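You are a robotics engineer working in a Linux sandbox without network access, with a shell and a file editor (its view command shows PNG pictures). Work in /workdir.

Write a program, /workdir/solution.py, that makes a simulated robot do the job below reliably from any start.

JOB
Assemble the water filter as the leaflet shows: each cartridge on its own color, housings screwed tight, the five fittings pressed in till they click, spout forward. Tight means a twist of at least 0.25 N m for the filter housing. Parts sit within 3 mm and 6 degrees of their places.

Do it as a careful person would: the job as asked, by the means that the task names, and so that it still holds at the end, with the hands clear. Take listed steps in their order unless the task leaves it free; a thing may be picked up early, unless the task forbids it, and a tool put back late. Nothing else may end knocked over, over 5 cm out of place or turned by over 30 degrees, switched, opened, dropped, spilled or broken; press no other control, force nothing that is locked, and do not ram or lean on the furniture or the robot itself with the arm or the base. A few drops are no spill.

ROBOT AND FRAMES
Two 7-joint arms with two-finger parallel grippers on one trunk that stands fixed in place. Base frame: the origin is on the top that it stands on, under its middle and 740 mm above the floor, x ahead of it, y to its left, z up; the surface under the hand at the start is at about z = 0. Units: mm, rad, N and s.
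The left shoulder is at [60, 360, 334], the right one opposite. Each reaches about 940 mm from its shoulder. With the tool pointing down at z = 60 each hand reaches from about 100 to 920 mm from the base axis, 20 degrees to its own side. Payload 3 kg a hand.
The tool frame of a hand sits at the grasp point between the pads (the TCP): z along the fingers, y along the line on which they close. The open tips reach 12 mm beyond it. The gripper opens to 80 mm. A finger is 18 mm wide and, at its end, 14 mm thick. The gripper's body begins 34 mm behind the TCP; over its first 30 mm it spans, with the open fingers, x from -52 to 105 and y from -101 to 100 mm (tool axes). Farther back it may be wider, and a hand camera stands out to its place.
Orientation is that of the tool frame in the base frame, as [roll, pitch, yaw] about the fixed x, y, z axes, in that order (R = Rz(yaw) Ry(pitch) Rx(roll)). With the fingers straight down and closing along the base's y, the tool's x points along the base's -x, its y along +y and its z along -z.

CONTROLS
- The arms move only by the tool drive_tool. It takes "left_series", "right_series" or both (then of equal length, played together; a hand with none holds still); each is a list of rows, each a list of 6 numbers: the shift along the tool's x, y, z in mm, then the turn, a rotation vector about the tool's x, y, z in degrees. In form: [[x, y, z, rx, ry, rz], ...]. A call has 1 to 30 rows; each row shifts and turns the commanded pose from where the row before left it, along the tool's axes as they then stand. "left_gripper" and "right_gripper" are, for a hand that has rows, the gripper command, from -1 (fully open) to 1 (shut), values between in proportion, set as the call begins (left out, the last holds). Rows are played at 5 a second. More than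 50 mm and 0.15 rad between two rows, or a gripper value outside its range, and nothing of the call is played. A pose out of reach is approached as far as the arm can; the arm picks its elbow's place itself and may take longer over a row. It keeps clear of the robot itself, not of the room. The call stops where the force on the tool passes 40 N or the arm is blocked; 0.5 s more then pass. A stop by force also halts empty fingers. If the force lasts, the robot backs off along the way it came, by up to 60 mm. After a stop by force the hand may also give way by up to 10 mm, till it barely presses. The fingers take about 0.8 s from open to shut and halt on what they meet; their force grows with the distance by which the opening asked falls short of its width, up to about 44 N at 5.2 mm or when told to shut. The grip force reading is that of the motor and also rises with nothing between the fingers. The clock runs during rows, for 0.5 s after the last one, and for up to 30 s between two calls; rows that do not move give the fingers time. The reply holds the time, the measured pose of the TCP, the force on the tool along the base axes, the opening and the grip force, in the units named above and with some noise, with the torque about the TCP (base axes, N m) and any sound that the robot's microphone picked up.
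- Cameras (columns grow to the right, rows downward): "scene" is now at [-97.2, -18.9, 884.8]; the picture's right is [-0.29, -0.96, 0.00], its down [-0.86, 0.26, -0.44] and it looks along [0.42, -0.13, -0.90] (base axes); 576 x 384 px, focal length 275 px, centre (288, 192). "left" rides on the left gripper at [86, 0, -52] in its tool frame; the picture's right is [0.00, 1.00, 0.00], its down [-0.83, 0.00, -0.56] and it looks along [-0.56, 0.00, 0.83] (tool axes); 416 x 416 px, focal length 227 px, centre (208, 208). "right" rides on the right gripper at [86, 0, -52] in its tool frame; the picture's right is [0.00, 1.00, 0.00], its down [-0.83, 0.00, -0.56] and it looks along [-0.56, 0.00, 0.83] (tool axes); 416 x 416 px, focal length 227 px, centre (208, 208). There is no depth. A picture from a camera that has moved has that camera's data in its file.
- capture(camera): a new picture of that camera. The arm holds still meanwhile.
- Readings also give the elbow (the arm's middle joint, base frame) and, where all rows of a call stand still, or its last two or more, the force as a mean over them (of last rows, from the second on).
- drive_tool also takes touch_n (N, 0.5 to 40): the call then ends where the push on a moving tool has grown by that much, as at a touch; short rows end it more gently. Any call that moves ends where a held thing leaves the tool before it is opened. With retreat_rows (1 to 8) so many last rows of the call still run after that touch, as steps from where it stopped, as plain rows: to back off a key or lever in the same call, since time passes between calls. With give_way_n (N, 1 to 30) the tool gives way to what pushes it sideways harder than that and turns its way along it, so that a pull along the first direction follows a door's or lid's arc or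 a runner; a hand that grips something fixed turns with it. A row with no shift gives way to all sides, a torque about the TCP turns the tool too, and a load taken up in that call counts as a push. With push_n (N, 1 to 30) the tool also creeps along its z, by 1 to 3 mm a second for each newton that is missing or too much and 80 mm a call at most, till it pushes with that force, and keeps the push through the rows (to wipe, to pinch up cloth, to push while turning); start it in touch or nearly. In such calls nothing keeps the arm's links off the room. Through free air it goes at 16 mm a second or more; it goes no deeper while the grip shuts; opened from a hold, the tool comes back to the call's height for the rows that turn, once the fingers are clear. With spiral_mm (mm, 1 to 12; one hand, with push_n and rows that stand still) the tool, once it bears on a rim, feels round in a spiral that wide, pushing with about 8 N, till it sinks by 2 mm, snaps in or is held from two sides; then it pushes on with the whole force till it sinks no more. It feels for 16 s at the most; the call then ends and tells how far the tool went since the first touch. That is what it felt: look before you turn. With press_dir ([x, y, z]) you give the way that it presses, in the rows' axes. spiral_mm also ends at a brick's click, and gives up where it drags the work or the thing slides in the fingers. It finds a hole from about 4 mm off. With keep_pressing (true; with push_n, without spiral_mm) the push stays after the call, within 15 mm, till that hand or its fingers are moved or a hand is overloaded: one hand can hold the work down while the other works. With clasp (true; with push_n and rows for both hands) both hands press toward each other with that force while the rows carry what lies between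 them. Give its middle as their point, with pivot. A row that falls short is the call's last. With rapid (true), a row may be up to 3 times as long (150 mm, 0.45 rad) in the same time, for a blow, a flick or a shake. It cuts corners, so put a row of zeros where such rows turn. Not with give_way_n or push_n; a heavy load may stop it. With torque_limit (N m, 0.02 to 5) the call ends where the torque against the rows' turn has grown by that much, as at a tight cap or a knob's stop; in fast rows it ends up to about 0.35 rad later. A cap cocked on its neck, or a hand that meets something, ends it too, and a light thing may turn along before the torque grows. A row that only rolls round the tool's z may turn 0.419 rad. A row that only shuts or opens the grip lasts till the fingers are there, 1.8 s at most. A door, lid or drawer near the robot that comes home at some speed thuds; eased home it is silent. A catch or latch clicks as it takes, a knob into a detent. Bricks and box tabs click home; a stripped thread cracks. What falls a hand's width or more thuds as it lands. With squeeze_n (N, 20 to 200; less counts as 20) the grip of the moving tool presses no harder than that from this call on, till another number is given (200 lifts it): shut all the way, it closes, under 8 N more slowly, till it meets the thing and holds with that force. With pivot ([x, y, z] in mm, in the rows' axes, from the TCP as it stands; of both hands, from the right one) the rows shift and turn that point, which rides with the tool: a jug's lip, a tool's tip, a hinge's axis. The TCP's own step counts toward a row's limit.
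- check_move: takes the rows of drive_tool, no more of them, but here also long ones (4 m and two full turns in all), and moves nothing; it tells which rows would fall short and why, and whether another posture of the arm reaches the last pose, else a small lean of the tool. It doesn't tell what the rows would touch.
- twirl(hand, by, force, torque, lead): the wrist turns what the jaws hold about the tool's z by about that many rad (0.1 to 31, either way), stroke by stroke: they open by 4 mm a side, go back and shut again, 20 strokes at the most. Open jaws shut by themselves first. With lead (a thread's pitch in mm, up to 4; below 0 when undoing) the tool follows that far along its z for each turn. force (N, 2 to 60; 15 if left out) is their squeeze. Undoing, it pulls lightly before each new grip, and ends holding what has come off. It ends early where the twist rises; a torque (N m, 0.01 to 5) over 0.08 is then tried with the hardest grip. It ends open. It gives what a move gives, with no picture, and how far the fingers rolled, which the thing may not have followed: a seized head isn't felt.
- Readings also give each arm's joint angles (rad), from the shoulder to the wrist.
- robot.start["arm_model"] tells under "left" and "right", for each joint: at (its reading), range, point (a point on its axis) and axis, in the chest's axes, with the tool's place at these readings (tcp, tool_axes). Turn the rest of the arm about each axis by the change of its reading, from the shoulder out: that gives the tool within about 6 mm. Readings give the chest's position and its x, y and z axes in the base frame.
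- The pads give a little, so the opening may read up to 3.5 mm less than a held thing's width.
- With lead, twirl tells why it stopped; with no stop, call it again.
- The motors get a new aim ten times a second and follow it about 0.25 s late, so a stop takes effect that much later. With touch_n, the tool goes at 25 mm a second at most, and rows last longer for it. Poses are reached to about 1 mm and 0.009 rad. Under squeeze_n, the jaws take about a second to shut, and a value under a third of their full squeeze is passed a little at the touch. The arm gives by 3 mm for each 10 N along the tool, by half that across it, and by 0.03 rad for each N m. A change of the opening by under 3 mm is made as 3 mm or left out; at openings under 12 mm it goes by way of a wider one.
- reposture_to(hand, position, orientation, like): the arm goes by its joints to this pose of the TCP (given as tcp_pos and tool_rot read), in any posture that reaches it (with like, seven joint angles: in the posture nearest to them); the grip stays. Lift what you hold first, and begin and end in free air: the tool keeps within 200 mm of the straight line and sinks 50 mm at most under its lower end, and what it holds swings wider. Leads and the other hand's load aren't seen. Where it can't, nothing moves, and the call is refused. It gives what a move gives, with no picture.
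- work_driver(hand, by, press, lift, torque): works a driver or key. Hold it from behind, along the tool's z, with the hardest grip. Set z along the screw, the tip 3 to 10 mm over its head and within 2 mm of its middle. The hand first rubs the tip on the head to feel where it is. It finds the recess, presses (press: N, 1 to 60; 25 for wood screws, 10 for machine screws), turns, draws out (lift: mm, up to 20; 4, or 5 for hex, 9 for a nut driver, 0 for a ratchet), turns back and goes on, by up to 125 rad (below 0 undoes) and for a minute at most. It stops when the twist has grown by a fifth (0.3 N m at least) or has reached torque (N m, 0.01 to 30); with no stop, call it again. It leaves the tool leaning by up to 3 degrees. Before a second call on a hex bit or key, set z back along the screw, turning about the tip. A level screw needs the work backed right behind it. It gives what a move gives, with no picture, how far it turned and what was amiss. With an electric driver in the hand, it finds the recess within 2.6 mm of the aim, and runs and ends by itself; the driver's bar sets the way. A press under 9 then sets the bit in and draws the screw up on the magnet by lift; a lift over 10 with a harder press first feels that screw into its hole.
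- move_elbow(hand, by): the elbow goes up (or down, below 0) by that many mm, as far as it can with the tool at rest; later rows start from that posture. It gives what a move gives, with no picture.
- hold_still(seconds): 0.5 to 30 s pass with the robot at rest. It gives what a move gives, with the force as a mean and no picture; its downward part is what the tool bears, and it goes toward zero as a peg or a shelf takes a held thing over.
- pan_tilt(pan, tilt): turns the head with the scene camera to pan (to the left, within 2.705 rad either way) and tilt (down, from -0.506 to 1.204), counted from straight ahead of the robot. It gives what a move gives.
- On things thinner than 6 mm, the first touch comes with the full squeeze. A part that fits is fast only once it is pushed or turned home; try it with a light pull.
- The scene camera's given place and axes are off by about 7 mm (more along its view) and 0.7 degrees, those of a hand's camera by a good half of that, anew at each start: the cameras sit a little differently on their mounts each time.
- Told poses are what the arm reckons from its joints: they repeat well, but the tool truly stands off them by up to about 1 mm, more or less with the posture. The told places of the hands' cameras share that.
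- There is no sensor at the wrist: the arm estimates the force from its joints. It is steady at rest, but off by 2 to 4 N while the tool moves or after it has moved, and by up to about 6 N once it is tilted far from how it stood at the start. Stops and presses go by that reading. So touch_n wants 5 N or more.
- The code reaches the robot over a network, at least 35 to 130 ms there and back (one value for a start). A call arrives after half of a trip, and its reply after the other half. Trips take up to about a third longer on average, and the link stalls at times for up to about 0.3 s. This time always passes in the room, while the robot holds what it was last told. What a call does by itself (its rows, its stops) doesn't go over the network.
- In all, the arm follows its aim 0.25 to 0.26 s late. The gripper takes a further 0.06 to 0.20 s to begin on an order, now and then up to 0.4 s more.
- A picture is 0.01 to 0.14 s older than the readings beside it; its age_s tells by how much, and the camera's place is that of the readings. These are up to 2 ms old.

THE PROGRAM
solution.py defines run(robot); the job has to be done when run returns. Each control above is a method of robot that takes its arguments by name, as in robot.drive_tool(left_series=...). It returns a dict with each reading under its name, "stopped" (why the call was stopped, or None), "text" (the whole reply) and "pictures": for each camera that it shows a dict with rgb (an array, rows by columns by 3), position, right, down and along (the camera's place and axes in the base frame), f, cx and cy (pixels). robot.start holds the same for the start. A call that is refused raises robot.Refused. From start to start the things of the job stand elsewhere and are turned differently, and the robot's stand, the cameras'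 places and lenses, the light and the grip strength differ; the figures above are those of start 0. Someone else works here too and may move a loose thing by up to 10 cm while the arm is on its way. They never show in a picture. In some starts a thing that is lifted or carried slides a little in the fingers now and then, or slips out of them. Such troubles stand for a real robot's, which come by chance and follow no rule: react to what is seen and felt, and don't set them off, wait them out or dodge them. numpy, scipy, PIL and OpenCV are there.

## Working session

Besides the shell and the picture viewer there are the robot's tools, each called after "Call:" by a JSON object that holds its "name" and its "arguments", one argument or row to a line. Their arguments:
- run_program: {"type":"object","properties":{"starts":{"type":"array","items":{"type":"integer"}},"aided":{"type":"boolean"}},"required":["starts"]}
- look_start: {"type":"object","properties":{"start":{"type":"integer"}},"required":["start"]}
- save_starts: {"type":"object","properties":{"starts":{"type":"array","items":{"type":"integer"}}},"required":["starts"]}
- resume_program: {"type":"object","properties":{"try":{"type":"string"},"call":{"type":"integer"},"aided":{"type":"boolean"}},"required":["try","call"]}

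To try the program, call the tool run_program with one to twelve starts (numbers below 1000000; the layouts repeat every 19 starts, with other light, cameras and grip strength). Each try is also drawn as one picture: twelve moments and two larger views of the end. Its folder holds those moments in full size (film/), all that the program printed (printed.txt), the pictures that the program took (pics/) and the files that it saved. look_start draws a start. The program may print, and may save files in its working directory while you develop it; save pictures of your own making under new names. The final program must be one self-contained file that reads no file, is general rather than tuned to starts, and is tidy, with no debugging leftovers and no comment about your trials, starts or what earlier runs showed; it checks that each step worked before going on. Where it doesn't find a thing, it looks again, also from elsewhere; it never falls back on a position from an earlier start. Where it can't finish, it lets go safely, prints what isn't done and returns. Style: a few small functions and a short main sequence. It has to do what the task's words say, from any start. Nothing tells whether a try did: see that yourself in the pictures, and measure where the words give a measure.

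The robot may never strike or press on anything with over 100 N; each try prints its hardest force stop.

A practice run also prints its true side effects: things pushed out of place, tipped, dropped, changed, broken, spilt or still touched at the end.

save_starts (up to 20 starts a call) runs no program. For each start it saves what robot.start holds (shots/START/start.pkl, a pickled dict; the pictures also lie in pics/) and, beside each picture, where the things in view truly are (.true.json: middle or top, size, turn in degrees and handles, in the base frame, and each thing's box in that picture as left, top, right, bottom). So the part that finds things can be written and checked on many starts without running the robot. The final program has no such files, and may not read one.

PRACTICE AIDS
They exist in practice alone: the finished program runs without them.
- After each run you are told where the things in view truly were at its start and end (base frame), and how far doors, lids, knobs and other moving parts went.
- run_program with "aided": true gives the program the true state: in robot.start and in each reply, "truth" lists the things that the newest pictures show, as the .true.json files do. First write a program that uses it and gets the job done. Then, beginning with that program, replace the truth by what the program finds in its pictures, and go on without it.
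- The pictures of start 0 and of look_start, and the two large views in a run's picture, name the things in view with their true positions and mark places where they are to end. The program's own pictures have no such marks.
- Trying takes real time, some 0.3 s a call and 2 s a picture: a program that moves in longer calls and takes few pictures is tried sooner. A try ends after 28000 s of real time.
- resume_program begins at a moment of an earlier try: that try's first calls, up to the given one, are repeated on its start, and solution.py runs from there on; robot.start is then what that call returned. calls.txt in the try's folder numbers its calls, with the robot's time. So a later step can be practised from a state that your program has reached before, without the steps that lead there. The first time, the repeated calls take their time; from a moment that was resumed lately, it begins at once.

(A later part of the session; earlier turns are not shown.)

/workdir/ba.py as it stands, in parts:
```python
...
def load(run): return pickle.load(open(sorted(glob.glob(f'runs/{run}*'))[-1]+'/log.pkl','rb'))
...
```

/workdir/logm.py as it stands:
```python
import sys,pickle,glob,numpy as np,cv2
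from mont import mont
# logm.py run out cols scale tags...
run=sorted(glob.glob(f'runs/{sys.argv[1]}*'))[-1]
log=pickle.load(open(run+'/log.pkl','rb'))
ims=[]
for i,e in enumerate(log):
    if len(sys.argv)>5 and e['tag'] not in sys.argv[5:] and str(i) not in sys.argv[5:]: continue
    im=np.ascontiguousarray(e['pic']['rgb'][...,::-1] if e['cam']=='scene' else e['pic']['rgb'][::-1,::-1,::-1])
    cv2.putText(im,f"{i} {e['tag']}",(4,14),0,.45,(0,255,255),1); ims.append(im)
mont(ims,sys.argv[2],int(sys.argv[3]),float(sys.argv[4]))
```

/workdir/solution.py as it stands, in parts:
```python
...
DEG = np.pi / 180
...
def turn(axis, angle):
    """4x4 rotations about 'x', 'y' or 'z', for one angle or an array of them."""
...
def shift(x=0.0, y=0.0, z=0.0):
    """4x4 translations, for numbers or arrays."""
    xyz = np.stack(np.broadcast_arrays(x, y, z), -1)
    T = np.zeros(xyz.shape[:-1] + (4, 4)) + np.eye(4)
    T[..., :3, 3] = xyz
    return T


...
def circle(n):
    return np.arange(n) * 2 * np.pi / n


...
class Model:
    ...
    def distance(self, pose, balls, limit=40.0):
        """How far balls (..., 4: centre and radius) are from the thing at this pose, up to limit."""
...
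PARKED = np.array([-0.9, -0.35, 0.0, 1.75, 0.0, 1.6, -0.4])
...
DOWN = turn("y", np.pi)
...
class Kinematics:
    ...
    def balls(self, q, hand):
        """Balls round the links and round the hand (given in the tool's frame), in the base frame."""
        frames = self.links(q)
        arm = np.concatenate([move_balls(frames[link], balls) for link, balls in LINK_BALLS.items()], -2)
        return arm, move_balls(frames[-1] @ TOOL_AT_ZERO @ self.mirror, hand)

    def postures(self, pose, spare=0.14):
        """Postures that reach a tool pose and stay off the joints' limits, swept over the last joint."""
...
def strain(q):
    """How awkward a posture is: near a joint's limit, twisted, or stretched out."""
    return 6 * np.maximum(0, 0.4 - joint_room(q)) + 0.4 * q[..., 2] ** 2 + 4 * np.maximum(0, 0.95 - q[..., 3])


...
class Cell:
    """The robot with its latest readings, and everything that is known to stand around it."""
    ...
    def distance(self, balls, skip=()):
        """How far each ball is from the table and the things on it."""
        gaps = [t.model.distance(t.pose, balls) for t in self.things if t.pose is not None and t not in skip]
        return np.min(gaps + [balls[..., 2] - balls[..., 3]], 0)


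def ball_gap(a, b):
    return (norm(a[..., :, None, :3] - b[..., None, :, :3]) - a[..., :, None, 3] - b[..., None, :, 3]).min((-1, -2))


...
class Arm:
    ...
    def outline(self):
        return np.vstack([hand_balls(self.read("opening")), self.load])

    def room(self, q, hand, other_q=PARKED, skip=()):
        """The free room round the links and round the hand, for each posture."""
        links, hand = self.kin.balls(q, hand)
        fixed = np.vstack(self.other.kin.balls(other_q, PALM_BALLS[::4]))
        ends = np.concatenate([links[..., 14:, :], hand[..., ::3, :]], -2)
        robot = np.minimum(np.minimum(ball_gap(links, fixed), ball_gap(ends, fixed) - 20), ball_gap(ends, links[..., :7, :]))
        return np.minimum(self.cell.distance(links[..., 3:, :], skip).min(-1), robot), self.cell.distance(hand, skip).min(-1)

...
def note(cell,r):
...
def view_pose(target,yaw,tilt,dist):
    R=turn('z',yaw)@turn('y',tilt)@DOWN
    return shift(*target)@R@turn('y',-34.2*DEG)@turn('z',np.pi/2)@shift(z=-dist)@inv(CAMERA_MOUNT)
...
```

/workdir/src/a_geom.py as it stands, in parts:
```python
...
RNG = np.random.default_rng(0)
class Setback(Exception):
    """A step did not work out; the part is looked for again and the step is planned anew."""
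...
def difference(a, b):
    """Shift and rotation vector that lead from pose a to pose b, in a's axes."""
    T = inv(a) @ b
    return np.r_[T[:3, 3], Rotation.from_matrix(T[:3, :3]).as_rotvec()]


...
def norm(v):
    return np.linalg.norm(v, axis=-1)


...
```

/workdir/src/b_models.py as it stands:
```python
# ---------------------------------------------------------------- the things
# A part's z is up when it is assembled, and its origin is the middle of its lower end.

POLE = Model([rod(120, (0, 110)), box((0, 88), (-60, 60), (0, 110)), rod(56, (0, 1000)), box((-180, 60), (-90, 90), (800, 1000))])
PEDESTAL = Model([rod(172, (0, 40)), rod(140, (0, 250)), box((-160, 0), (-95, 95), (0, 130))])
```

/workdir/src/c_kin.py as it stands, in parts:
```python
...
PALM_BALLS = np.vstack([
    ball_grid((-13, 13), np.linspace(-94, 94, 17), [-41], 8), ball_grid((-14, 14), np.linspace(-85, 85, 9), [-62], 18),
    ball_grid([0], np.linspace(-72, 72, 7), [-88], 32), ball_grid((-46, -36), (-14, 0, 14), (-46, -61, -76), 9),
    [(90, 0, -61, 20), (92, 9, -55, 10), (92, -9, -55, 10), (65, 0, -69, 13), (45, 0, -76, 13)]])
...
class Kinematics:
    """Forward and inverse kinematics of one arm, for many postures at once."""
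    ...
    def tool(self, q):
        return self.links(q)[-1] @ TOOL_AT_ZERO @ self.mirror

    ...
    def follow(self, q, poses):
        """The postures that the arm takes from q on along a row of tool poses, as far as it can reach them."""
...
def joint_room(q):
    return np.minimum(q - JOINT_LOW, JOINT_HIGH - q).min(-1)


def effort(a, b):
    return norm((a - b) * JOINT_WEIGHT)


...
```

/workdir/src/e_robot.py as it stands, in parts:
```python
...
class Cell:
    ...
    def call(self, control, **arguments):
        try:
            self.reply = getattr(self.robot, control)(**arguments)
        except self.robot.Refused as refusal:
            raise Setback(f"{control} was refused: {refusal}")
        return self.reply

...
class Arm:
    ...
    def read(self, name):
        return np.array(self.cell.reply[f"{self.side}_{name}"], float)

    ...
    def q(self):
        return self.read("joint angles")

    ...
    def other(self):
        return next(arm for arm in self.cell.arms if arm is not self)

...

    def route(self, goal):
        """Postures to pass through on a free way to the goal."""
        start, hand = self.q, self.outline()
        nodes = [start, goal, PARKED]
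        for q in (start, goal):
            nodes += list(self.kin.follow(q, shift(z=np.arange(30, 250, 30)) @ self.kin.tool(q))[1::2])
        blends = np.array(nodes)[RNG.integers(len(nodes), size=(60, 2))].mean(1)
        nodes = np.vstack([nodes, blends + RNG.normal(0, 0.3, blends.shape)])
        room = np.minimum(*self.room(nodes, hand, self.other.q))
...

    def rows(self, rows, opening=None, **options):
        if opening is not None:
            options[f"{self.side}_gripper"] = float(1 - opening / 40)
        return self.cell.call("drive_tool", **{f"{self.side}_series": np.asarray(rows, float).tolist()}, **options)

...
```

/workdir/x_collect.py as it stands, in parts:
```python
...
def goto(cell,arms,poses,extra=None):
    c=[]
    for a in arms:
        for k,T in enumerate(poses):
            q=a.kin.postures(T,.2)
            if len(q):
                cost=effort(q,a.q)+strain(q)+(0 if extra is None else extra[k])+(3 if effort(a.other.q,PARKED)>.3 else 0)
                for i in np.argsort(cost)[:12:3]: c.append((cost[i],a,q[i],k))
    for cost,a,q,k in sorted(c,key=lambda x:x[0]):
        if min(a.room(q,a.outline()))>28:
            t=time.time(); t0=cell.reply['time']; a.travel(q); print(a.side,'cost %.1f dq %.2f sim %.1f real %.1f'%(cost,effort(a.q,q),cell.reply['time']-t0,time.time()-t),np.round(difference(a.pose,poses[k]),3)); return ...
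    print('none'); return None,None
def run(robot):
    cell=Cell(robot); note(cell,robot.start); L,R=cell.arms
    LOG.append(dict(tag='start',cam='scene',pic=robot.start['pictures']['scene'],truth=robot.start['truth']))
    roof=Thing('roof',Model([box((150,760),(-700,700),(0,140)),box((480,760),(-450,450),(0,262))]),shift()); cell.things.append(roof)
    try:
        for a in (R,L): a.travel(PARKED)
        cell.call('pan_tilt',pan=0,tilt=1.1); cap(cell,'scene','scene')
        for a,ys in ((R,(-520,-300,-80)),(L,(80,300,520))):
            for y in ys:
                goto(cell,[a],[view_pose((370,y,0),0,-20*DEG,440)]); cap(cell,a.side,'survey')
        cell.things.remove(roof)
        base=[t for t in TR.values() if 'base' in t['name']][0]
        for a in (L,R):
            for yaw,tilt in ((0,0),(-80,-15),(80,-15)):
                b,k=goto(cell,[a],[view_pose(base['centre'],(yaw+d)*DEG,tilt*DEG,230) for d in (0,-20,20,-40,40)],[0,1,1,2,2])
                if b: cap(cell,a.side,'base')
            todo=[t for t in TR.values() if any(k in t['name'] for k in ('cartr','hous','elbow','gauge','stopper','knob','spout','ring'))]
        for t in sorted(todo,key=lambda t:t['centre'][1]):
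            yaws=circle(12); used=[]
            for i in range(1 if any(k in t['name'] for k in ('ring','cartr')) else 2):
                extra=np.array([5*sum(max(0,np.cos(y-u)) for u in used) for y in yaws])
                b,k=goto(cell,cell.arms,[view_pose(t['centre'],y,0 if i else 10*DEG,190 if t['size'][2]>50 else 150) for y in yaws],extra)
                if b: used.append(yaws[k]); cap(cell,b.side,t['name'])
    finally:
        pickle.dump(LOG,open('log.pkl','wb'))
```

Call:
{"name": "run_program", "arguments": {
  "starts": [0],
  "aided": true
}}

```text
start 0: the program crashed; ended at 36 s after 24 calls; force stops 0; side effects: none; picture: runs/007_start0/film.png
truly, at the start (base frame, mm): seal ring middle [198.0, 260.0, 21.0], turned -98.0 degrees; sediment cartridge middle [260.0, 186.0, 49.0], turned 95.0 degrees; seal ring middle [186.0, 171.0, 21.0], turned -98.0 degrees; carbon cartridge middle [367.0, -55.0, 39.0], turned -110.0 degrees; seal ring middle [174.0, 82.0, 21.0], turned -98.0 degrees; mineral cartridge middle [316.0, 132.0, 49.0], turned 79.0 degrees; filter housing middle [434.0, -270.0, 29.0], turned 34.0 degrees; filter housing middle [395.0, -455.0, 63.0], turned -90.0 degrees; filter housing middle [429.0, -558.0, 39.0], turned -146.0 degrees; inlet elbow middle [227.0, -452.0, 19.0], turned -91.0 degrees; tap knob middle [311.0, -421.0, 25.0], turned -89.0 degrees; filter spout middle [244.0, -540.0, 74.0], turned -90.0 degrees; water filter leaflet middle [595.0, -150.0, 133.0], turned -90.0 degrees; gray peg board middle [305.0, -455.0, 13.0], turned -90.0 degrees; filter base middle [255.0, -150.0, 32.0], turned -90.0 degrees
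truly, at the end (base frame, mm): seal ring middle [198.0, 260.0, 21.0], turned -98.0 degrees; sediment cartridge middle [260.0, 186.0, 49.0], turned 95.0 degrees; seal ring middle [186.0, 171.0, 21.0], turned -98.0 degrees; carbon cartridge middle [367.0, -55.0, 39.0], turned -110.0 degrees; seal ring middle [174.0, 82.0, 21.0], turned -98.0 degrees; mineral cartridge middle [316.0, 132.0, 49.0], turned 79.0 degrees; filter housing middle [434.0, -270.0, 29.0], turned 34.0 degrees; filter housing middle [395.0, -455.0, 63.0], turned -90.0 degrees; filter housing middle [429.0, -558.0, 39.0], turned -146.0 degrees; inlet elbow middle [227.0, -452.0, 19.0], turned -91.0 degrees; pressure gauge middle [148.0, -612.0, 13.0], turned -24.0 degrees; flush stopper middle [134.0, -499.0, 14.0], turned 146.0 degrees; tap knob middle [311.0, -421.0, 25.0], turned -89.0 degrees; filter spout middle [244.0, -540.0, 74.0], turned -90.0 degrees; filter base middle [255.0, -150.0, 32.0], turned -90.0 degrees; gray rib board middle [290.0, 157.0, 9.0], turned -98.0 degrees
none
none
none
none
none
none
left cost 2.6 dq 0.00 sim 6.5 real 4.4 [ 0.98  0.1   0.17 -0.   -0.    0.  ]
left cost 1.4 dq 0.18 sim 3.4 real 2.6 [ 0.31 -0.64  0.32 -0.   -0.    0.  ]
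left cost 3.9 dq 0.01 sim 4.4 real 3.1 [-0.14  0.74  0.74  0.    0.   -0.01]
none
right cost 7.3 dq 0.02 sim 12.9 real 10.8 [-0.05  0.42  0.1   0.    0.    0.01]
none
Traceback (most recent call last):
  File "solution.py", line 481, in run
    b,k=goto(cell,cell.arms,[view_pose(t['centre'],y,0 if i else 10*DEG,190 if t['size'][2]>50 else 150) for y in yaws],extra)
        ~~~~^^^^^^^^^^^^^^^^^^^^^^^^^^^^^^^^^^^^^^^^^^^^^^^^^^^^^^^^^^^^^^^^^^^^^^^^^^^^^^^^^^^^^^^^^^^^^^^^^^^^^^^^^^^^^^^^^^
  File "solution.py", line 458, in goto
    t=time.time(); t0=cell.reply['time']; a.travel(q); print(a.side,'cost %.1f dq %.2f sim %.1f real %.1f'%(cost,effort(a.q,q),cell.reply['time']-t0,time.time()-t),np.round(difference(a.pose,poses[k]),3)); return a,k
                                          ~~~~~~~~^^^
  File "solution.py", line 395, in travel
    for q in self.route(goal):
             ~~~~~~~~~~^^^^^^
  File "solution.py", line 374, in route
    raise Setback("there is no free way for the arm")
<run_path>.Setback: there is no free way for the arm
```

```bash
cd /workdir && cat > fake.py <<'E'
"kinematic stand-in for the robot (offline planner tests)"
import numpy as np,pickle,json,re,glob
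from scipy.spatial.transform import Rotation
def truth(n):
    out=[]
    for f in glob.glob(f'shots/{n}/**/*.true.json',recursive=True):
        j=json.load(open(f)); j=j if isinstance(j,list) else j.get('things',j)
        for t in j:
            if not any(o['name']==t['name'] and o.get('centre')==t.get('centre') for o in out): out.append(t)
    return out
class Fake:
    class Refused(Exception): pass
    def __init__(s,S,n):
        s.S=S; s.start=pickle.load(open(f'shots/{n}/start.pkl','rb')); s.start['truth']=s.truth=truth(n)
        s.k={h:S.Kinematics(h) for h in('left','right')}; s.q={h:np.array(s.start[h+'_joint angles']) for h in s.k}; s.op={h:80 for h in s.k}; s.t=0
    def rep(s):
        r=dict(time=s.t,stopped=None,text='',truth=s.truth)
        for h in s.k:
            T=s.k[h].tool(s.q[h]); r[h+'_tcp_pos']=T[:3,3]; r[h+'_tool_rot']=Rotation.from_matrix(T[:3,:3]).as_euler('xyz'); r[h+'_joint angles']=s.q[h]; r[h+'_opening']=s.op[h]
        return r
    def reposture_to(s,hand,position,orientation,like):
        s.t+=1+np.abs(s.q[hand]-like).max()*2; s.q[hand]=np.array(like); return s.rep()
    def pan_tilt(s,**k): return s.rep()
    def capture(s,camera): return dict(pictures={camera:None},truth=s.truth)
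E
sed -i 's/view_pose((370,y,0),0,-20\*DEG,440)/view_pose((440,y,0),0,20*DEG,450)/; s/((0,0),(-80,-15),(80,-15))/((0,10),(-80,-10),(80,0))/' x_collect.py
cat src/a_geom.py src/b_models.py src/c_kin.py src/e_robot.py x_collect.py > solution.py
cat > t.py <<'E'
import solution as S,fake,sys
S.pickle.dump=lambda *a:0
S.run(fake.Fake(S,int(sys.argv[1])))
E
python t.py 0; rm -f log.pkl
```

```text
right cost 0.7 dq 0.00 sim 2.2 real 0.0 [ 0. -0. -0. -0.  0.  0.]
right cost 0.6 dq 0.00 sim 1.7 real 0.0 [-0. -0. -0.  0. -0.  0.]
right cost 0.8 dq 0.00 sim 2.0 real 0.0 [ 0.  0.  0.  0.  0. -0.]
left cost 4.5 dq 0.00 sim 5.3 real 0.1 [ 0. -0.  0. -0.  0.  0.]
left cost 0.6 dq 0.00 sim 1.9 real 0.0 [ 0. -0.  0. -0.  0.  0.]
left cost 0.5 dq 0.00 sim 1.7 real 0.0 [ 0.  0.  0. -0.  0. -0.]
left cost 2.0 dq 0.00 sim 5.3 real 0.0 [ 0. -0. -0. -0. -0.  0.]
left cost 1.0 dq 0.00 sim 3.9 real 0.0 [-0.  0. -0. -0. -0.  0.]
left cost 2.2 dq 0.00 sim 7.0 real 0.0 [ 0. -0. -0.  0.  0.  0.]
none
right cost 7.9 dq 0.00 sim 18.8 real 2.6 [ 0.  0.  0. -0. -0.  0.]
noneTraceback (most recent call last):
  File "/workdir/t.py", line 3, in <module>
    S.run(fake.Fake(S,int(sys.argv[1])))
    ~~~~~^^^^^^^^^^^^^^^^^^^^^^^^^^^^^^^
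  File "/workdir/solution.py", line 481, in run
    b,k=goto(cell,cell.arms,[view_pose(t['centre'],y,0 if i else 10*DEG,190 if t['size'][2]>50 else 150) for y in yaws],extra)
        ~~~~^^^^^^^^^^^^^^^^^^^^^^^^^^^^^^^^^^^^^^^^^^^^^^^^^^^^^^^^^^^^^^^^^^^^^^^^^^^^^^^^^^^^^^^^^^^^^^^^^^^^^^^^^^^^^^^^^^
  File "/workdir/solution.py", line 458, in goto
    t=time.time(); t0=cell.reply['time']; a.travel(q); print(a.side,'cost %.1f dq %.2f sim %.1f real %.1f'%(cost,effort(a.q,q),cell.reply['time']-t0,time.time()-t),np.round(difference(a.pose,poses[k]),3)); return a,k
                                          ~~~~~~~~^^^
  File "/workdir/solution.py", line 395, in travel
    for q in self.route(goal):
             ~~~~~~~~~~^^^^^^
  File "/workdir/solution.py", line 374, in route
    raise Setback("there is no free way for the arm")
solution.Setback: there is no free way for the arm
```

```bash
cd /workdir && cat > t.py <<'E'
from solution import *
import solution as S,fake,sys
r=fake.Fake(S,0); cell=Cell(r); note(cell,r.start); L,R=cell.arms
r.q['left']=PARKED.copy(); r.q['right']=PARKED.copy(); cell.reply=r.rep()
for yaw in (0,-80,80):
    T=view_pose((255,-150,32),yaw*DEG,0,230); q=R.kin.postures(T,.2); print(yaw,T[:3,3],len(q))
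    for i in np.argsort(strain(q))[:20:5]:
        links,hand=R.kin.balls(q[i],R.outline())
        print(q[i],'%.1f'%strain(q[i]),np.round(R.room(q[i],R.outline())),np.round(cell.distance(links)),ball_gap(links[14:],links[:7]).round())
print(R.room(PARKED,R.outline()))
E
python t.py
```

```text
0 [ 211.72 -150.    170.23] 0
-80 [ 247.48 -107.38  170.23] 0
80 [ 247.48 -192.62  170.23] 0
(np.float64(40.0), np.float64(40.0))
```

```bash
cd /workdir && cat > t.py <<'E'
from solution import *
k=Kinematics('right')
for tilt in (0,15,30):
  for spare in (0.03,0.1,0.2):
    print('tilt',tilt,'spare',spare)
    for z in (15,60,100,160,240):
        s=''
        for r in range(120,420,20):
            n=sum(len(k.postures(shift(60+r,-360,z)@turn('y',tilt*DEG)@turn('z',y)@DOWN,spare))>0 for y in circle(12))
            s+='%3d'%n
        print('%4d'%z,s)
print('    ',''.join('%3d'%(r//10) for r in range(120,420,20)))
E
python t.py; python - <<'E'
import pickle
s=pickle.load(open('/workdir/shots/0/start.pkl','rb'))
print([j['range'] for j in s['arm_model']['right']['joints']] if 'joints' in s['arm_model']['right'] else s['arm_model']['right'])
E
```

```text
tilt 0 spare 0.03
  15  12 12 12 12 12 12 12 12 12 12 12 12 12 12 12
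  60   0 12 12 12 12 12 12 12 12 12 12 12 12 12 12
 100   0 12 12 12 12 12 12 12 12 12 12 12 12 12 12
 160   0  0 12 12 12  0  0  0 12 12 12 12 12 12 12
 240   0  0  0  0  0  0 12 12 12 12 12 12 12 12 12
tilt 0 spare 0.1
  15   0  0 12 12 12 12 12 12 12 12 12 12 12 12 12
  60   0  0 12 12 12 12 12 12 12 12 12 12 12 12 12
 100   0  0  0 12 12 12 12 12 12 12 12 12 12 12 12
 160   0  0  0  0  0  0  0  0  0 12 12 12 12 12 12
 240   0  0  0  0  0  0  0  0 12 12 12 12 12 12 12
tilt 0 spare 0.2
  15   0  0  0  0 12 12 12 12 12 12 12 12 12 12 12
  60   0  0  0  0 12 12 12 12 12 12 12 12 12 12 12
 100   0  0  0  0  0 12  0  0  0  0  0 12 12 12 12
 160   0  0  0  0  0  0  0  0  0  0  0 12 12 12 12
 240   0  0  0  0  0  0  0  0  0  6 12 12 12 12 12
tilt 15 spare 0.03
  15  12 12 12 12 12 12 12 12 12 12 12 12 12 12 12
  60  12 12 12 12 12 12 12 12 12 12 12 12 12 12 12
 100  12 12 12 12  0 12 12 12 12 12 12 12 12 12 12
 160   0  0  0  0  0 12 12 12 12 12 12 12 12 12 12
 240   0  0  0 12 12 12 12 12 12 12 12 12 12 12 12
tilt 15 spare 0.1
  15  12 12 12 12 12 12 12 12 12 12 12 12 12 12 12
  60  12 12 12 12 12  0 12 12 12 12 12 12 12 12 12
 100  12  0  0  0  0  0 12 12 12 12 12 12 12 12 12
 160   0  0  0  0  0  0 12 12 12 12 12 12 12 12 12
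 240   0  0  0  0  5 12 12 12 12 12 12 12 12 12 12
tilt 15 spare 0.2
  15  12 12 12 12 12  0  0 12 12 12 12 12 12 12 12
  60   0 12  0  0  0  0  0  0 12 12 12 12 12 12 12
 100   0  0  0  0  0  0  0  0 12 12 12 12 12 12 12
 160   0  0  0  0  0  0  0  0 12 12 12 12 12 12 12
 240   0  0  0  0  0  0  7 12 12 12 12 12 12 12 12
tilt 30 spare 0.03
  15  12 12 12 12 12 12 12 12 12 12 12 12 12 12 12
  60   0  0 12 12 12 12 12 12 12 12 12 12 12 12 12
 100   0  0 12 12 12 12 12 12 12 12 12 12 12 12 12
 160   0  0 12 12 12 12 12 12 12 12 12 12 12 12 12
 240  12 12 12 12 12 12 12 12 12 12 12 12 12 12 12
tilt 30 spare 0.1
  15  12  0 12 12 12 12 12 12 12 12 12 12 12 12 12
  60   0  0  0 12 12 12 12 12 12 12 12 12 12 12 12
 100   0  0  0 12 12 12 12 12 12 12 12 12 12 12 12
 160   0  0  0 12 12 12 12 12 12 12 12 12 12 12 12
 240   0  0 12 12 12 12 12 12 12 12 12 12 12 12 12
tilt 30 spare 0.2
  15   0  0  0  0 12 12 12 12 12 12 12 12 12 12 12
  60   0  0  0  0  0 12 12 12 12 12 12 12 12 12 12
 100   0  0  0  0  0 12 12 12 12 12 12 12 12 12 12
 160   0  0  0  0  0 12 12 12 12 12 12 12 12 12 12
 240   0  0  0  0 12 12 12 12 12 12 12 12 12 12 12
      12 14 16 18 20 22 24 26 28 30 32 34 36 38 40
{'at': [0.09128, -1.04126, -0.40998, 2.84262, -0.36442, 1.3186, -0.03002], 'range': [[-2.86234, 2.86234], [-1.72788, 1.72788], [-2.86234, 2.86234], [0.10472, 3.03687], [-2.86234, 2.86234], [-0.57596, 3.12414], [-3.64774, 2.07694]], 'point': [[60.0, -360.0, 0.0], [60.0, -360.0, 0.0], [-211.6, -384.9, 159.7], [-170.5, -414.1, 225.0], [219.5, -455.2, 203.8], [219.5, -455.2, 203.8], [307.5, -458.0, 96.8]], 'axis': [[0.0, 0.0, 1.0], [-0.0912, 0.9958, 0.0], [-0.8594, -0.0787, 0.5052], [0.1168, 0.9317, 0.3439], [0.9679, -0.0292, -0.2496], [0.0299, 0.9996, -0.0012], [-0.0001, -0.0012, -1.0]], 'slides': [False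, False, False, False, False, False, False], 'tcp': [307.5, -458.1, -3.2], 'tool_axes': [[-1.0, -0.0002, 0.0001], [-0.0002, 1.0, -0.0012], [-0.0001, -0.0012, -1.0]]}
```

```bash
cd /workdir && python - <<'E'
import re
s=open('src/e_robot.py').read()
a=s.index('    def route(self, goal):'); b=s.index('    def rows(self')
s=s[:a]+'''    def way_is_free(self, a, b, hand):
        """Whether the joints can go straight from a to b. The room asked for grows away from the two ends."""
        way = np.linspace(a, b, int(effort(a, b) / 0.05) + 3)
        tcp = self.kin.tool(way)[:, :3, 3]
        room = np.minimum(*self.room(way, hand, self.other.q))
        needed = np.minimum(room[0] + norm(tcp - tcp[0]) / 10, room[-1] + norm(tcp - tcp[-1]) / 10)
        return (room > np.minimum(needed, 26) - 4).all()

    def route(self, goal):
        """Postures to pass through on a free way to the goal."""
        hand = self.outline()
        if self.way_is_free(self.q, goal, hand):
            return [goal]
        nodes = [self.q, goal, PARKED]
        for q in nodes[:2]:
            nodes += list(self.kin.follow(q, shift(z=np.arange(20, 250, 20)) @ self.kin.tool(q))[1::3])
        blends = np.array(nodes)[RNG.integers(len(nodes), size=(300, 2))].mean(1)
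        nodes = np.vstack([nodes, blends + RNG.normal(0, 0.3, blends.shape)])
        room = np.minimum(*self.room(nodes, hand, self.other.q))
        nodes = nodes[(np.arange(len(nodes)) < 2) | ((room > 22) & (joint_room(nodes) > 0.1))][:80]
        cost = effort(nodes[:, None], nodes) + 0.6
        for _ in range(400):
            lengths, previous = dijkstra(cost, indices=1, return_predecessors=True)
            if np.isinf(lengths[0]):
                break
            path = [0]
            while path[-1] != 1:
                path.append(previous[path[-1]])
            blocked = next(((a, b) for a, b in zip(path, path[1:]) if not self.way_is_free(nodes[a], nodes[b], hand)), None)
            if not blocked:
                return nodes[path[1:]]
            cost[blocked] = cost[blocked[::-1]] = 0
        raise Setback("there is no free way for the arm")

    def swing(self, goal):
        """Move the joints straight to a posture, in two halves where the tool would swing wide or low."""
        way = np.linspace(self.q, goal, 21)
        poses = self.kin.tool(way)
        tcp = poses[:, :3, 3]
        if norm(tcp - np.linspace(tcp[0], tcp[-1], 21)).max() > 170 or tcp[:, 2].min() < min(tcp[[0, -1], 2]) - 35:
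            return self.swing(way[10]) and self.swing(goal)
        reply = self.cell.call("reposture_to", hand=self.side, position=tcp[-1].tolist(), like=goal.tolist(),
                               orientation=Rotation.from_matrix(poses[-1, :3, :3]).as_euler("xyz").tolist())
        if reply["stopped"]:
            raise Setback(f"the arm was stopped on its way: {reply['stopped']}")
        return effort(self.q, goal) < 0.3

    def travel(self, goal):
        """Go to a posture through free air, with the other arm parked."""
        if goal is not PARKED and effort(self.other.q, PARKED) > 0.4:
            self.other.travel(PARKED)
        for _ in range(3):
            if all(self.swing(q) for q in self.route(goal)):
                return
        raise Setback("the arm does not take the planned posture")

'''+s[b:]
open('src/e_robot.py','w').write(s)
s=open('x_collect.py').read()
s=s.replace("q=a.kin.postures(T,.2)","q=a.kin.postures(T,.12)")
s=s.replace("[view_pose(base['centre'],(yaw+d)*DEG,tilt*DEG,230) for d in (0,-20,20,-40,40)],[0,1,1,2,2])","[view_pose(base['centre'],(yaw+d)*DEG,(tilt+e)*DEG,230) for e in (0,20,-20) for d in (0,-20,20,-40,40)],[0,1,1,2,2]*3)")
s=s.replace("[view_pose(t['centre'],y,0 if i else 10*DEG,190 if t['size'][2]>50 else 150) for y in yaws],extra)","[view_pose(t['centre'],y,e*DEG,190 if t['size'][2]>50 else 150) for e in (0,20,-15) for y in yaws],np.r_[extra,extra+.3,extra+.3])").replace("yaws[k])","yaws[k%12])")
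open('x_collect.py','w').write(s)
E
cat src/a_geom.py src/b_models.py src/c_kin.py src/e_robot.py x_collect.py > solution.py
cat > t.py <<'E'
import solution as S,fake,sys
S.pickle.dump=lambda *a:0
S.run(fake.Fake(S,int(sys.argv[1])))
E
python t.py 0 | cut -c1-45; for i in 1 2 3 4 5 6 7 8 9 10 11 12 13 14 15 16 17 18; do python t.py $i 2>&1 | awk -v i=$i '/none/{n++} /Error|Setback/{e=$0} {s+=$7; r+=$9} END{print i,n,s,r,e}'; done; rm -f log.pkl
```

```text
right cost 0.7 dq 0.00 sim 2.2 real 0.0 [ 0. 
right cost 0.6 dq 0.00 sim 1.7 real 0.0 [-0. 
right cost 0.8 dq 0.00 sim 2.0 real 0.0 [ 0. 
left cost 4.5 dq 0.00 sim 5.3 real 0.0 [ 0. -
left cost 0.6 dq 0.00 sim 1.9 real 0.0 [ 0. -
left cost 0.5 dq 0.00 sim 1.7 real 0.0 [ 0.  
left cost 1.9 dq 0.00 sim 5.0 real 0.3 [ 0.  
left cost 0.8 dq 0.00 sim 2.8 real 0.0 [-0.  
left cost 2.2 dq 0.00 sim 7.4 real 0.0 [ 0. -
right cost 5.2 dq 0.00 sim 12.8 real 0.6 [ 0.
right cost 2.8 dq 0.00 sim 8.0 real 0.0 [-0. 
right cost 3.2 dq 0.00 sim 6.3 real 0.0 [-0. 
right cost 1.7 dq 0.00 sim 4.5 real 0.2 [-0. 
right cost 1.0 dq 0.00 sim 2.9 real 0.0 [-0. 
right cost 2.5 dq 0.00 sim 1.9 real 0.0 [-0. 
right cost 3.1 dq 0.00 sim 7.3 real 0.0 [ 0. 
right cost 0.9 dq 0.00 sim 1.8 real 0.0 [-0. 
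right cost 1.6 dq 0.00 sim 5.3 real 0.0 [-0. 
none
none
right cost 5.0 dq 0.00 sim 7.9 real 1.2 [ 0. 
right cost 3.8 dq 0.00 sim 8.2 real 0.2 [ 0. 
right cost 3.4 dq 0.00 sim 2.4 real 0.0 [ 0. 
right cost 7.8 dq 0.00 sim 1.0 real 0.0 [ 0. 
right cost 3.4 dq 0.00 sim 4.5 real 0.2 [ 0. 
right cost 1.9 dq 0.00 sim 3.0 real 0.0 [ 0. 
right cost 0.9 dq 0.00 sim 3.0 real 0.1 [ 0. 
right cost 0.8 dq 0.00 sim 3.4 real 0.2 [-0. 
right cost 0.6 dq 0.00 sim 1.5 real 0.0 [-0. 
none
1  14.8 0 IndexError: list index out of range
2  14.8 0 IndexError: list index out of range
3  73.9 0.5 solution.Setback: there is no free way for the arm
4  14.8 0 IndexError: list index out of range
5 5 138.3 3.5 
6 2 149.4 3.1 
7  14.8 0 IndexError: list index out of range
8  14.8 0 IndexError: list index out of range
9 2 140.7 2.3 
10 6 114.4 1.9 
11  14.8 0 IndexError: list index out of range
12 4 127.4 1.6 
13  14.8 0 IndexError: list index out of range
14  14.8 0 IndexError: list index out of range
15  14.8 0 IndexError: list index out of range
16  112.8 1.1 
17  132.1 2.2 
18  14.8 0 IndexError: list index out of range
```

```bash
cd /workdir && python - <<'E'
s=open('x_collect.py').read()
s=s.replace("[view_pose(t['centre'],y,e*DEG,190 if t['size'][2]>50 else 150) for e in (0,20,-15) for y in yaws],np.r_[extra,extra+.3,extra+.3])","[view_pose(t['centre'],y,e*DEG,d+(190 if t['size'][2]>50 else 150)) for e,d in ((0,0),(20,0),(-15,20),(0,60),(25,60)) for y in yaws],np.r_[extra,extra+.3,extra+.3,extra+1,extra+1])")
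s=s.replace("            t=time.time(); t0=cell.reply['time']; a.travel(q); print(","""            t=time.time(); t0=cell.reply['time']
            try: a.travel(q)
            except Setback as e: print('SETBACK',e,a.q,q); continue
            print(""").replace(",np.round(difference(a.pose,poses[k]),3))",",'room %.2f'%joint_room(q))")
open('x_collect.py','w').write(s)
E
cat src/a_geom.py src/b_models.py src/c_kin.py src/e_robot.py x_collect.py > solution.py
python t.py 3 | grep -v cost; rm -f log.pkl
```

```text
(no output)
```

Call:
{"name": "run_program", "arguments": {
  "starts": [0,1,2],
  "aided": true
}}

```text
start 0: the program ran to its end; ended at 123 s after 79 calls; force stops 0; side effects: none; picture: runs/008_start0/film.png
truly, at the start (base frame, mm): seal ring middle [198.0, 260.0, 21.0], turned -98.0 degrees; sediment cartridge middle [260.0, 186.0, 49.0], turned 95.0 degrees; seal ring middle [186.0, 171.0, 21.0], turned -98.0 degrees; carbon cartridge middle [367.0, -55.0, 39.0], turned -110.0 degrees; seal ring middle [174.0, 82.0, 21.0], turned -98.0 degrees; mineral cartridge middle [316.0, 132.0, 49.0], turned 79.0 degrees; filter housing middle [434.0, -270.0, 29.0], turned 34.0 degrees; filter housing middle [395.0, -455.0, 63.0], turned -90.0 degrees; filter housing middle [429.0, -558.0, 39.0], turned -146.0 degrees; inlet elbow middle [227.0, -452.0, 19.0], turned -91.0 degrees; tap knob middle [311.0, -421.0, 25.0], turned -89.0 degrees; filter spout middle [244.0, -540.0, 74.0], turned -90.0 degrees; water filter leaflet middle [595.0, -150.0, 133.0], turned -90.0 degrees; gray peg board middle [305.0, -455.0, 13.0], turned -90.0 degrees; filter base middle [255.0, -150.0, 32.0], turned -90.0 degrees
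truly, at the end (base frame, mm): seal ring middle [198.0, 260.0, 21.0], turned -98.0 degrees; sediment cartridge middle [260.0, 186.0, 49.0], turned 95.0 degrees; seal ring middle [186.0, 171.0, 21.0], turned -98.0 degrees; carbon cartridge middle [367.0, -55.0, 39.0], turned -110.0 degrees; seal ring middle [174.0, 82.0, 21.0], turned -98.0 degrees; mineral cartridge middle [316.0, 132.0, 49.0], turned 79.0 degrees; filter housing middle [434.0, -270.0, 29.0], turned 34.0 degrees; filter housing middle [395.0, -455.0, 63.0], turned -90.0 degrees; tap knob middle [311.0, -421.0, 25.0], turned -89.0 degrees; gray rib board middle [290.0, 157.0, 9.0], turned -98.0 degrees; filter base middle [255.0, -150.0, 32.0], turned -90.0 degrees
right cost 0.7 dq 0.01 sim 2.0 real 1.3 room 0.69
right cost 0.6 dq 0.01 sim 1.6 real 1.0 room 0.63
right cost 0.8 dq 0.09 sim 1.7 real 1.1 room 0.87
left cost 4.5 dq 0.09 sim 4.1 real 2.7 room 0.87
left cost 0.6 dq 0.01 sim 1.6 real 1.0 room 0.63
left cost 0.5 dq 0.02 sim 1.4 real 0.9 room 0.69
left cost 1.9 dq 0.03 sim 5.5 real 3.8 room 1.06
left cost 0.8 dq 0.06 sim 2.2 real 1.4 room 0.88
left cost 2.1 dq 0.04 sim 5.1 real 3.4 room 0.40
right cost 5.2 dq 0.01 sim 10.2 real 6.7 room 0.34
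right cost 2.8 dq 0.03 sim 5.7 real 3.4 room 0.40
right cost 3.3 dq 0.01 sim 5.2 real 3.1 room 0.20
right cost 3.3 dq 0.15 sim 4.4 real 3.0 room 0.21
right cost 3.2 dq 0.11 sim 5.8 real 4.0 room 0.16
right cost 0.7 dq 0.07 sim 2.5 real 1.6 room 0.43
SETBACK the arm does not take the planned posture [-0.67 -0.04  0.14  2.7   0.01  0.48 -1.07] [-0.93 -0.05  0.4   2.7   0.04  0.48 -1.09]
right cost 1.6 dq 0.09 sim 1.9 real 1.5 room 0.65
right cost 2.5 dq 0.02 sim 1.8 real 1.2 room 0.17
right cost 2.6 dq 0.05 sim 4.7 real 3.3 room 0.25
SETBACK there is no free way for the arm [-0.61 -0.31 -0.25  2.79 -0.03  0.91 -2.92] [-1.99 -0.23  0.84  2.88 -2.74 -0.45 -1.01]
none
SETBACK there is no free way for the arm [-0.61 -0.31 -0.25  2.79 -0.03  0.91 -2.92] [-1.99 -0.23  0.84  2.88 -2.74 -0.45 -1.01]
none
right cost 0.9 dq 0.08 sim 7.0 real 4.4 room 0.46
right cost 1.6 dq 0.08 sim 4.3 real 2.8 room 0.44
none
none
right cost 2.3 dq 0.04 sim 1.7 real 1.1 room 0.23
right cost 5.3 dq 0.04 sim 8.0 real 7.2 room 0.16
right cost 3.4 dq 0.11 sim 2.8 real 1.8 room 0.19
SETBACK reposture_to was refused: it found no way there; nothing moved [-1.7  -0.2   1.55  2.71 -2.11 -0.42  1.54] [-1.65  0.56  1.86  2.88 -1.34  0.73  1.91]
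right cost 7.4 dq 0.10 sim 2.9 real 1.5 room 0.14
right cost 2.3 dq 0.05 sim 2.5 real 1.6 room 0.43
right cost 1.7 dq 0.06 sim 2.4 real 1.4 room 0.59
right cost 0.8 dq 0.03 sim 1.5 real 1.0 room 0.81
right cost 0.9 dq 0.05 sim 1.6 real 1.1 room 0.68
right cost 0.6 dq 0.02 sim 1.3 real 0.8 room 0.44
right cost 1.6 dq 0.01 sim 5.0 real 3.6 room 0.95

start 1: the program ran to its end; ended at 132 s after 84 calls; force stops 0; side effects: none; picture: runs/008_start1/film.png
truly, at the start (base frame, mm): sediment cartridge middle [475.0, 475.0, 49.0], turned 33.0 degrees; carbon cartridge middle [490.0, 173.0, 39.0], turned 129.0 degrees; seal ring middle [251.0, 405.0, 21.0], turned -86.0 degrees; mineral cartridge middle [344.0, 480.0, 49.0], turned 50.0 degrees; filter housing middle [415.0, 35.0, 29.0], turned 164.0 degrees; filter housing middle [518.0, -129.0, 37.0], turned -88.0 degrees; filter housing middle [442.0, -314.0, 33.0], turned -80.0 degrees; inlet elbow middle [220.0, -291.0, 19.0], turned 166.0 degrees; pressure gauge middle [177.0, -41.0, 18.0], turned -128.0 degrees; flush stopper middle [334.0, -324.0, 9.0], turned -133.0 degrees; tap knob middle [404.0, -94.0, 26.0], turned 40.0 degrees; filter spout middle [294.0, -240.0, 74.0], turned -90.0 degrees; water filter leaflet middle [639.0, 161.0, 133.0], turned -89.0 degrees; gray rib board middle [349.0, 502.0, 9.0], turned -86.0 degrees; gray peg board middle [355.0, -155.0, 13.0], turned -90.0 degrees; red t-shirt middle [852.0, -188.0, 22.0], its own corners (two of the hem, then the upper outer ends) [[801.0, -195.0, 5.0], [820.0, -186.0, 2.0], [890.0, -245.0, 1.0], [768.0, -110.0, 1.0]], the middle of its top edge [900.0, -144.0, 2.0], 23% lying open
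truly, at the end (base frame, mm): seal ring middle [238.0, 584.0, 21.0], turned -86.0 degrees; sediment cartridge middle [475.0, 475.0, 49.0], turned 33.0 degrees; seal ring middle [245.0, 494.0, 21.0], turned -86.0 degrees; carbon cartridge middle [490.0, 173.0, 39.0], turned 129.0 degrees; seal ring middle [251.0, 405.0, 21.0], turned -86.0 degrees; mineral cartridge middle [344.0, 480.0, 49.0], turned 50.0 degrees; filter housing middle [415.0, 35.0, 29.0], turned 164.0 degrees; filter housing middle [518.0, -129.0, 37.0], turned -88.0 degrees; filter housing middle [442.0, -314.0, 33.0], turned -80.0 degrees; inlet elbow middle [220.0, -291.0, 19.0], turned 166.0 degrees; pressure gauge middle [177.0, -41.0, 18.0], turned -128.0 degrees; flush stopper middle [334.0, -324.0, 9.0], turned -133.0 degrees; tap knob middle [404.0, -94.0, 26.0], turned 40.0 degrees; filter spout middle [294.0, -240.0, 74.0], turned -90.0 degrees; gray rib board middle [349.0, 502.0, 9.0], turned -86.0 degrees
right cost 0.7 dq 0.00 sim 2.5 real 1.5 room 0.69
right cost 0.6 dq 0.00 sim 1.5 real 0.9 room 0.63
right cost 0.8 dq 0.10 sim 1.5 real 0.9 room 0.87
left cost 4.5 dq 0.02 sim 4.7 real 3.1 room 0.87
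left cost 0.6 dq 0.01 sim 1.4 real 0.9 room 0.63
left cost 0.5 dq 0.02 sim 2.1 real 1.2 room 0.69
left cost 1.1 dq 0.05 sim 1.7 real 1.1 room 0.47
left cost 2.6 dq 0.04 sim 3.1 real 1.9 room 0.13
left cost 3.0 dq 0.00 sim 4.4 real 2.8 room 0.16
right cost 5.3 dq 0.02 sim 12.4 real 8.3 room 1.18
right cost 2.6 dq 0.00 sim 6.3 real 3.8 room 0.40
right cost 1.8 dq 0.04 sim 5.2 real 3.0 room 1.22
right cost 3.6 dq 0.08 sim 3.2 real 1.9 room 0.24
right cost 3.5 dq 0.20 sim 5.0 real 3.4 room 0.19
right cost 2.0 dq 0.29 sim 4.9 real 3.2 room 0.47
right cost 1.1 dq 0.08 sim 2.9 real 1.9 room 0.51
none
none
right cost 2.4 dq 0.01 sim 2.4 real 1.6 room 0.20
right cost 2.6 dq 0.08 sim 4.6 real 3.3 room 0.25
right cost 1.2 dq 0.06 sim 2.1 real 1.5 room 0.40
right cost 1.1 dq 0.05 sim 4.7 real 3.6 room 0.65
right cost 0.4 dq 0.03 sim 3.1 real 2.5 room 0.42
right cost 1.0 dq 0.02 sim 4.7 real 3.6 room 0.43
right cost 0.9 dq 0.08 sim 2.8 real 2.0 room 0.39
right cost 2.1 dq 0.02 sim 6.4 real 4.5 room 0.39
right cost 1.2 dq 0.05 sim 2.0 real 1.3 room 0.54
right cost 1.2 dq 0.01 sim 3.5 real 2.3 room 0.67
right cost 0.9 dq 0.01 sim 2.0 real 1.3 room 0.93
right cost 5.6 dq 0.08 sim 7.7 real 5.3 room 0.12
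left cost 4.5 dq 0.04 sim 11.1 real 7.9 room 0.65
left cost 1.4 dq 0.10 sim 1.5 real 1.0 room 0.32
left cost 2.8 dq 0.02 sim 1.4 real 0.9 room 0.15
left cost 1.6 dq 0.01 sim 1.4 real 0.9 room 0.26

start 2: the program ran to its end; ended at 175 s after 98 calls; force stops 0; side effects: none; picture: runs/008_start2/film.png
truly, at the start (base frame, mm): sediment cartridge middle [350.0, 454.0, 49.0], turned -162.0 degrees; carbon cartridge middle [435.0, 241.0, 39.0], turned 82.0 degrees; mineral cartridge middle [306.0, 541.0, 49.0], turned 50.0 degrees; filter housing middle [494.0, -60.0, 38.0], turned -19.0 degrees; filter housing middle [408.0, -95.0, 39.0], turned -178.0 degrees; filter housing middle [462.0, -219.0, 39.0], turned -135.0 degrees; inlet elbow middle [149.0, -72.0, 9.0], turned 148.0 degrees; pressure gauge middle [155.0, -180.0, 18.0], turned -1.0 degrees; flush stopper middle [206.0, -81.0, 20.0], turned 127.0 degrees; tap knob middle [319.0, -293.0, 26.0], turned 42.0 degrees; filter spout middle [300.0, -250.0, 74.0], turned -90.0 degrees; water filter leaflet middle [645.0, 150.0, 133.0], turned -90.0 degrees; gray rib board middle [326.0, 499.0, 9.0], turned -82.0 degrees; red t-shirt middle [852.0, -188.0, 22.0], its own corners (two of the hem, then the upper outer ends) [[801.0, -194.0, 5.0], [820.0, -186.0, 2.0], [890.0, -245.0, 1.0], [768.0, -109.0, 1.0]], the middle of its top edge [900.0, -143.0, 2.0], 23% lying open; folded blue t-shirt middle [884.0, 175.0, 31.0], turned 91.0 degrees; folded blue t-shirt middle [885.0, 184.0, 10.0], turned 89.0 degrees
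truly, at the end (base frame, mm): seal ring middle [210.0, 574.0, 21.0], turned -82.0 degrees; sediment cartridge middle [350.0, 454.0, 49.0], turned -162.0 degrees; seal ring middle [222.0, 485.0, 21.0], turned -82.0 degrees; carbon cartridge middle [435.0, 241.0, 39.0], turned 82.0 degrees; seal ring middle [234.0, 396.0, 21.0], turned -82.0 degrees; mineral cartridge middle [306.0, 541.0, 49.0], turned 50.0 degrees; filter housing middle [494.0, -60.0, 38.0], turned -19.0 degrees; filter housing middle [408.0, -95.0, 39.0], turned -178.0 degrees; filter housing middle [462.0, -219.0, 39.0], turned -135.0 degrees; inlet elbow middle [149.0, -72.0, 9.0], turned 148.0 degrees; pressure gauge middle [155.0, -180.0, 18.0], turned -1.0 degrees; flush stopper middle [206.0, -81.0, 20.0], turned 127.0 degrees; tap knob middle [319.0, -293.0, 26.0], turned 42.0 degrees; filter spout middle [300.0, -250.0, 74.0], turned -90.0 degrees; gray rib board middle [326.0, 499.0, 9.0], turned -82.0 degrees; filter base middle [305.0, 150.0, 32.0], turned -90.0 degrees
right cost 0.7 dq 0.00 sim 2.7 real 1.6 room 0.69
right cost 0.6 dq 0.00 sim 1.4 real 0.8 room 0.63
right cost 0.8 dq 0.10 sim 1.6 real 1.0 room 0.87
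left cost 4.5 dq 0.09 sim 5.6 real 3.5 room 0.87
left cost 0.6 dq 0.01 sim 2.3 real 1.4 room 0.63
left cost 0.5 dq 0.01 sim 1.5 real 1.0 room 0.69
left cost 1.1 dq 0.04 sim 2.6 real 1.6 room 0.47
left cost 2.6 dq 0.04 sim 2.4 real 1.5 room 0.13
left cost 3.0 dq 0.02 sim 4.5 real 2.9 room 0.16
right cost 5.3 dq 0.03 sim 12.0 real 8.2 room 1.18
right cost 2.6 dq 0.02 sim 7.3 real 4.2 room 0.40
right cost 1.8 dq 0.05 sim 5.2 real 3.1 room 1.22
right cost 4.5 dq 0.09 sim 5.4 real 3.7 room 0.12
right cost 6.0 dq 0.09 sim 6.8 real 4.6 room 0.13
right cost 2.3 dq 0.09 sim 2.9 real 2.2 room 0.21
right cost 2.8 dq 0.11 sim 5.0 real 3.4 room 0.27
right cost 0.8 dq 0.05 sim 2.0 real 1.4 room 0.44
right cost 1.2 dq 0.19 sim 3.1 real 2.3 room 0.34
SETBACK reposture_to was refused: it found no way there; nothing moved [ 0.09 -0.18  1.08  2.47  1.56 -0.03 -0.71] [ 0.02  0.15  1.24  2.83  2.64 -0.3  -0.89]
right cost 3.8 dq 0.10 sim 2.4 real 1.7 room 0.21
SETBACK reposture_to was refused: it found no way there; nothing moved [-0.03  0.16  1.29  2.83  2.6  -0.3  -1.35] [ 0.04  0.15  1.22  2.82  2.64 -0.3  -2.97]
SETBACK reposture_to was refused: it found no way there; nothing moved [-0.03  0.16  1.29  2.83  2.6  -0.3  -1.35] [ 0.01  0.15  1.24  2.83  2.65 -0.3   0.15]
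right cost 2.7 dq 0.05 sim 3.4 real 2.0 room 0.19
right cost 2.3 dq 0.21 sim 5.8 real 4.5 room 0.46
right cost 1.4 dq 0.26 sim 3.8 real 2.4 room 0.36
right cost 1.1 dq 0.09 sim 1.4 real 0.9 room 0.36
SETBACK the arm does not take the planned posture [ 0.53 -0.02  0.68  2.87 -0.8   0.47 -0.65] [ 0.83 -0.01  0.38  2.87 -0.81  0.48 -0.65]
right cost 2.7 dq 0.25 sim 4.1 real 2.9 room 0.32
right cost 2.6 dq 0.20 sim 1.8 real 1.1 room 0.15
right cost 3.2 dq 0.09 sim 4.9 real 2.9 room 0.31
right cost 1.2 dq 0.04 sim 2.7 real 1.6 room 0.42
right cost 1.9 dq 0.08 sim 4.5 real 2.9 room 0.40
right cost 1.1 dq 0.01 sim 2.2 real 1.4 room 1.05
right cost 5.2 dq 0.07 sim 8.0 real 5.4 room 0.16
right cost 1.6 dq 0.04 sim 3.0 real 2.1 room 0.40
SETBACK there is no free way for the arm [-0.89 -0.35 -0.01  1.75 -0.    1.59 -0.4 ] [-0.24  0.1   0.23  2.83  2.5  -0.43 -0.45]
left cost 7.6 dq 0.01 sim 19.5 real 13.1 room 0.14
left cost 2.4 dq 0.06 sim 2.9 real 1.7 room 0.20
left cost 3.5 dq 0.06 sim 4.2 real 2.8 room 0.19
```

```bash
cd /workdir; ls -la --time-style=full-iso runs/00[89]*/log.pkl runs/01*/log.pkl
```

```text
-rw-r--r-- 1 agent agent 16999674 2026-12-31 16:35:50.551828432 +0000 runs/008_start0/log.pkl
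-rw-r--r-- 1 agent agent 18048901 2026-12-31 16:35:51.963828492 +0000 runs/008_start1/log.pkl
-rw-r--r-- 1 agent agent 19093886 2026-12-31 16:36:25.103829889 +0000 runs/008_start2/log.pklls: cannot access 'runs/01*/log.pkl': No such file or directory
```

```bash
cd /workdir && python - <<'E'
s=open('src/e_robot.py').read()
s=s.replace("        return effort(self.q, goal) < 0.3\n","        links = self.kin.balls(np.array([self.q, goal]), PALM_BALLS)[0]\n        return norm(links[0] - links[1])[2:].max() < 90\n")
open('src/e_robot.py','w').write(s)
s=open('x_collect.py').read()
s=s.replace("def run(robot):\n","def run(robot):\n    import sys; sys.stdout=open('out.txt','w')\n")
open('x_collect.py','w').write(s)
s=open('logm.py').read()
s=s.replace("f'runs/{sys.argv[1]}*'","f'runs/{sys.argv[1]}'+('' if '_' in sys.argv[1] else '*')")
open('logm.py','w').write(s)
E
cat src/a_geom.py src/b_models.py src/c_kin.py src/e_robot.py x_collect.py > solution.py
python logm.py 008_start0 v/a.png 4 1 scene survey 8
```

```text
(no output)
```

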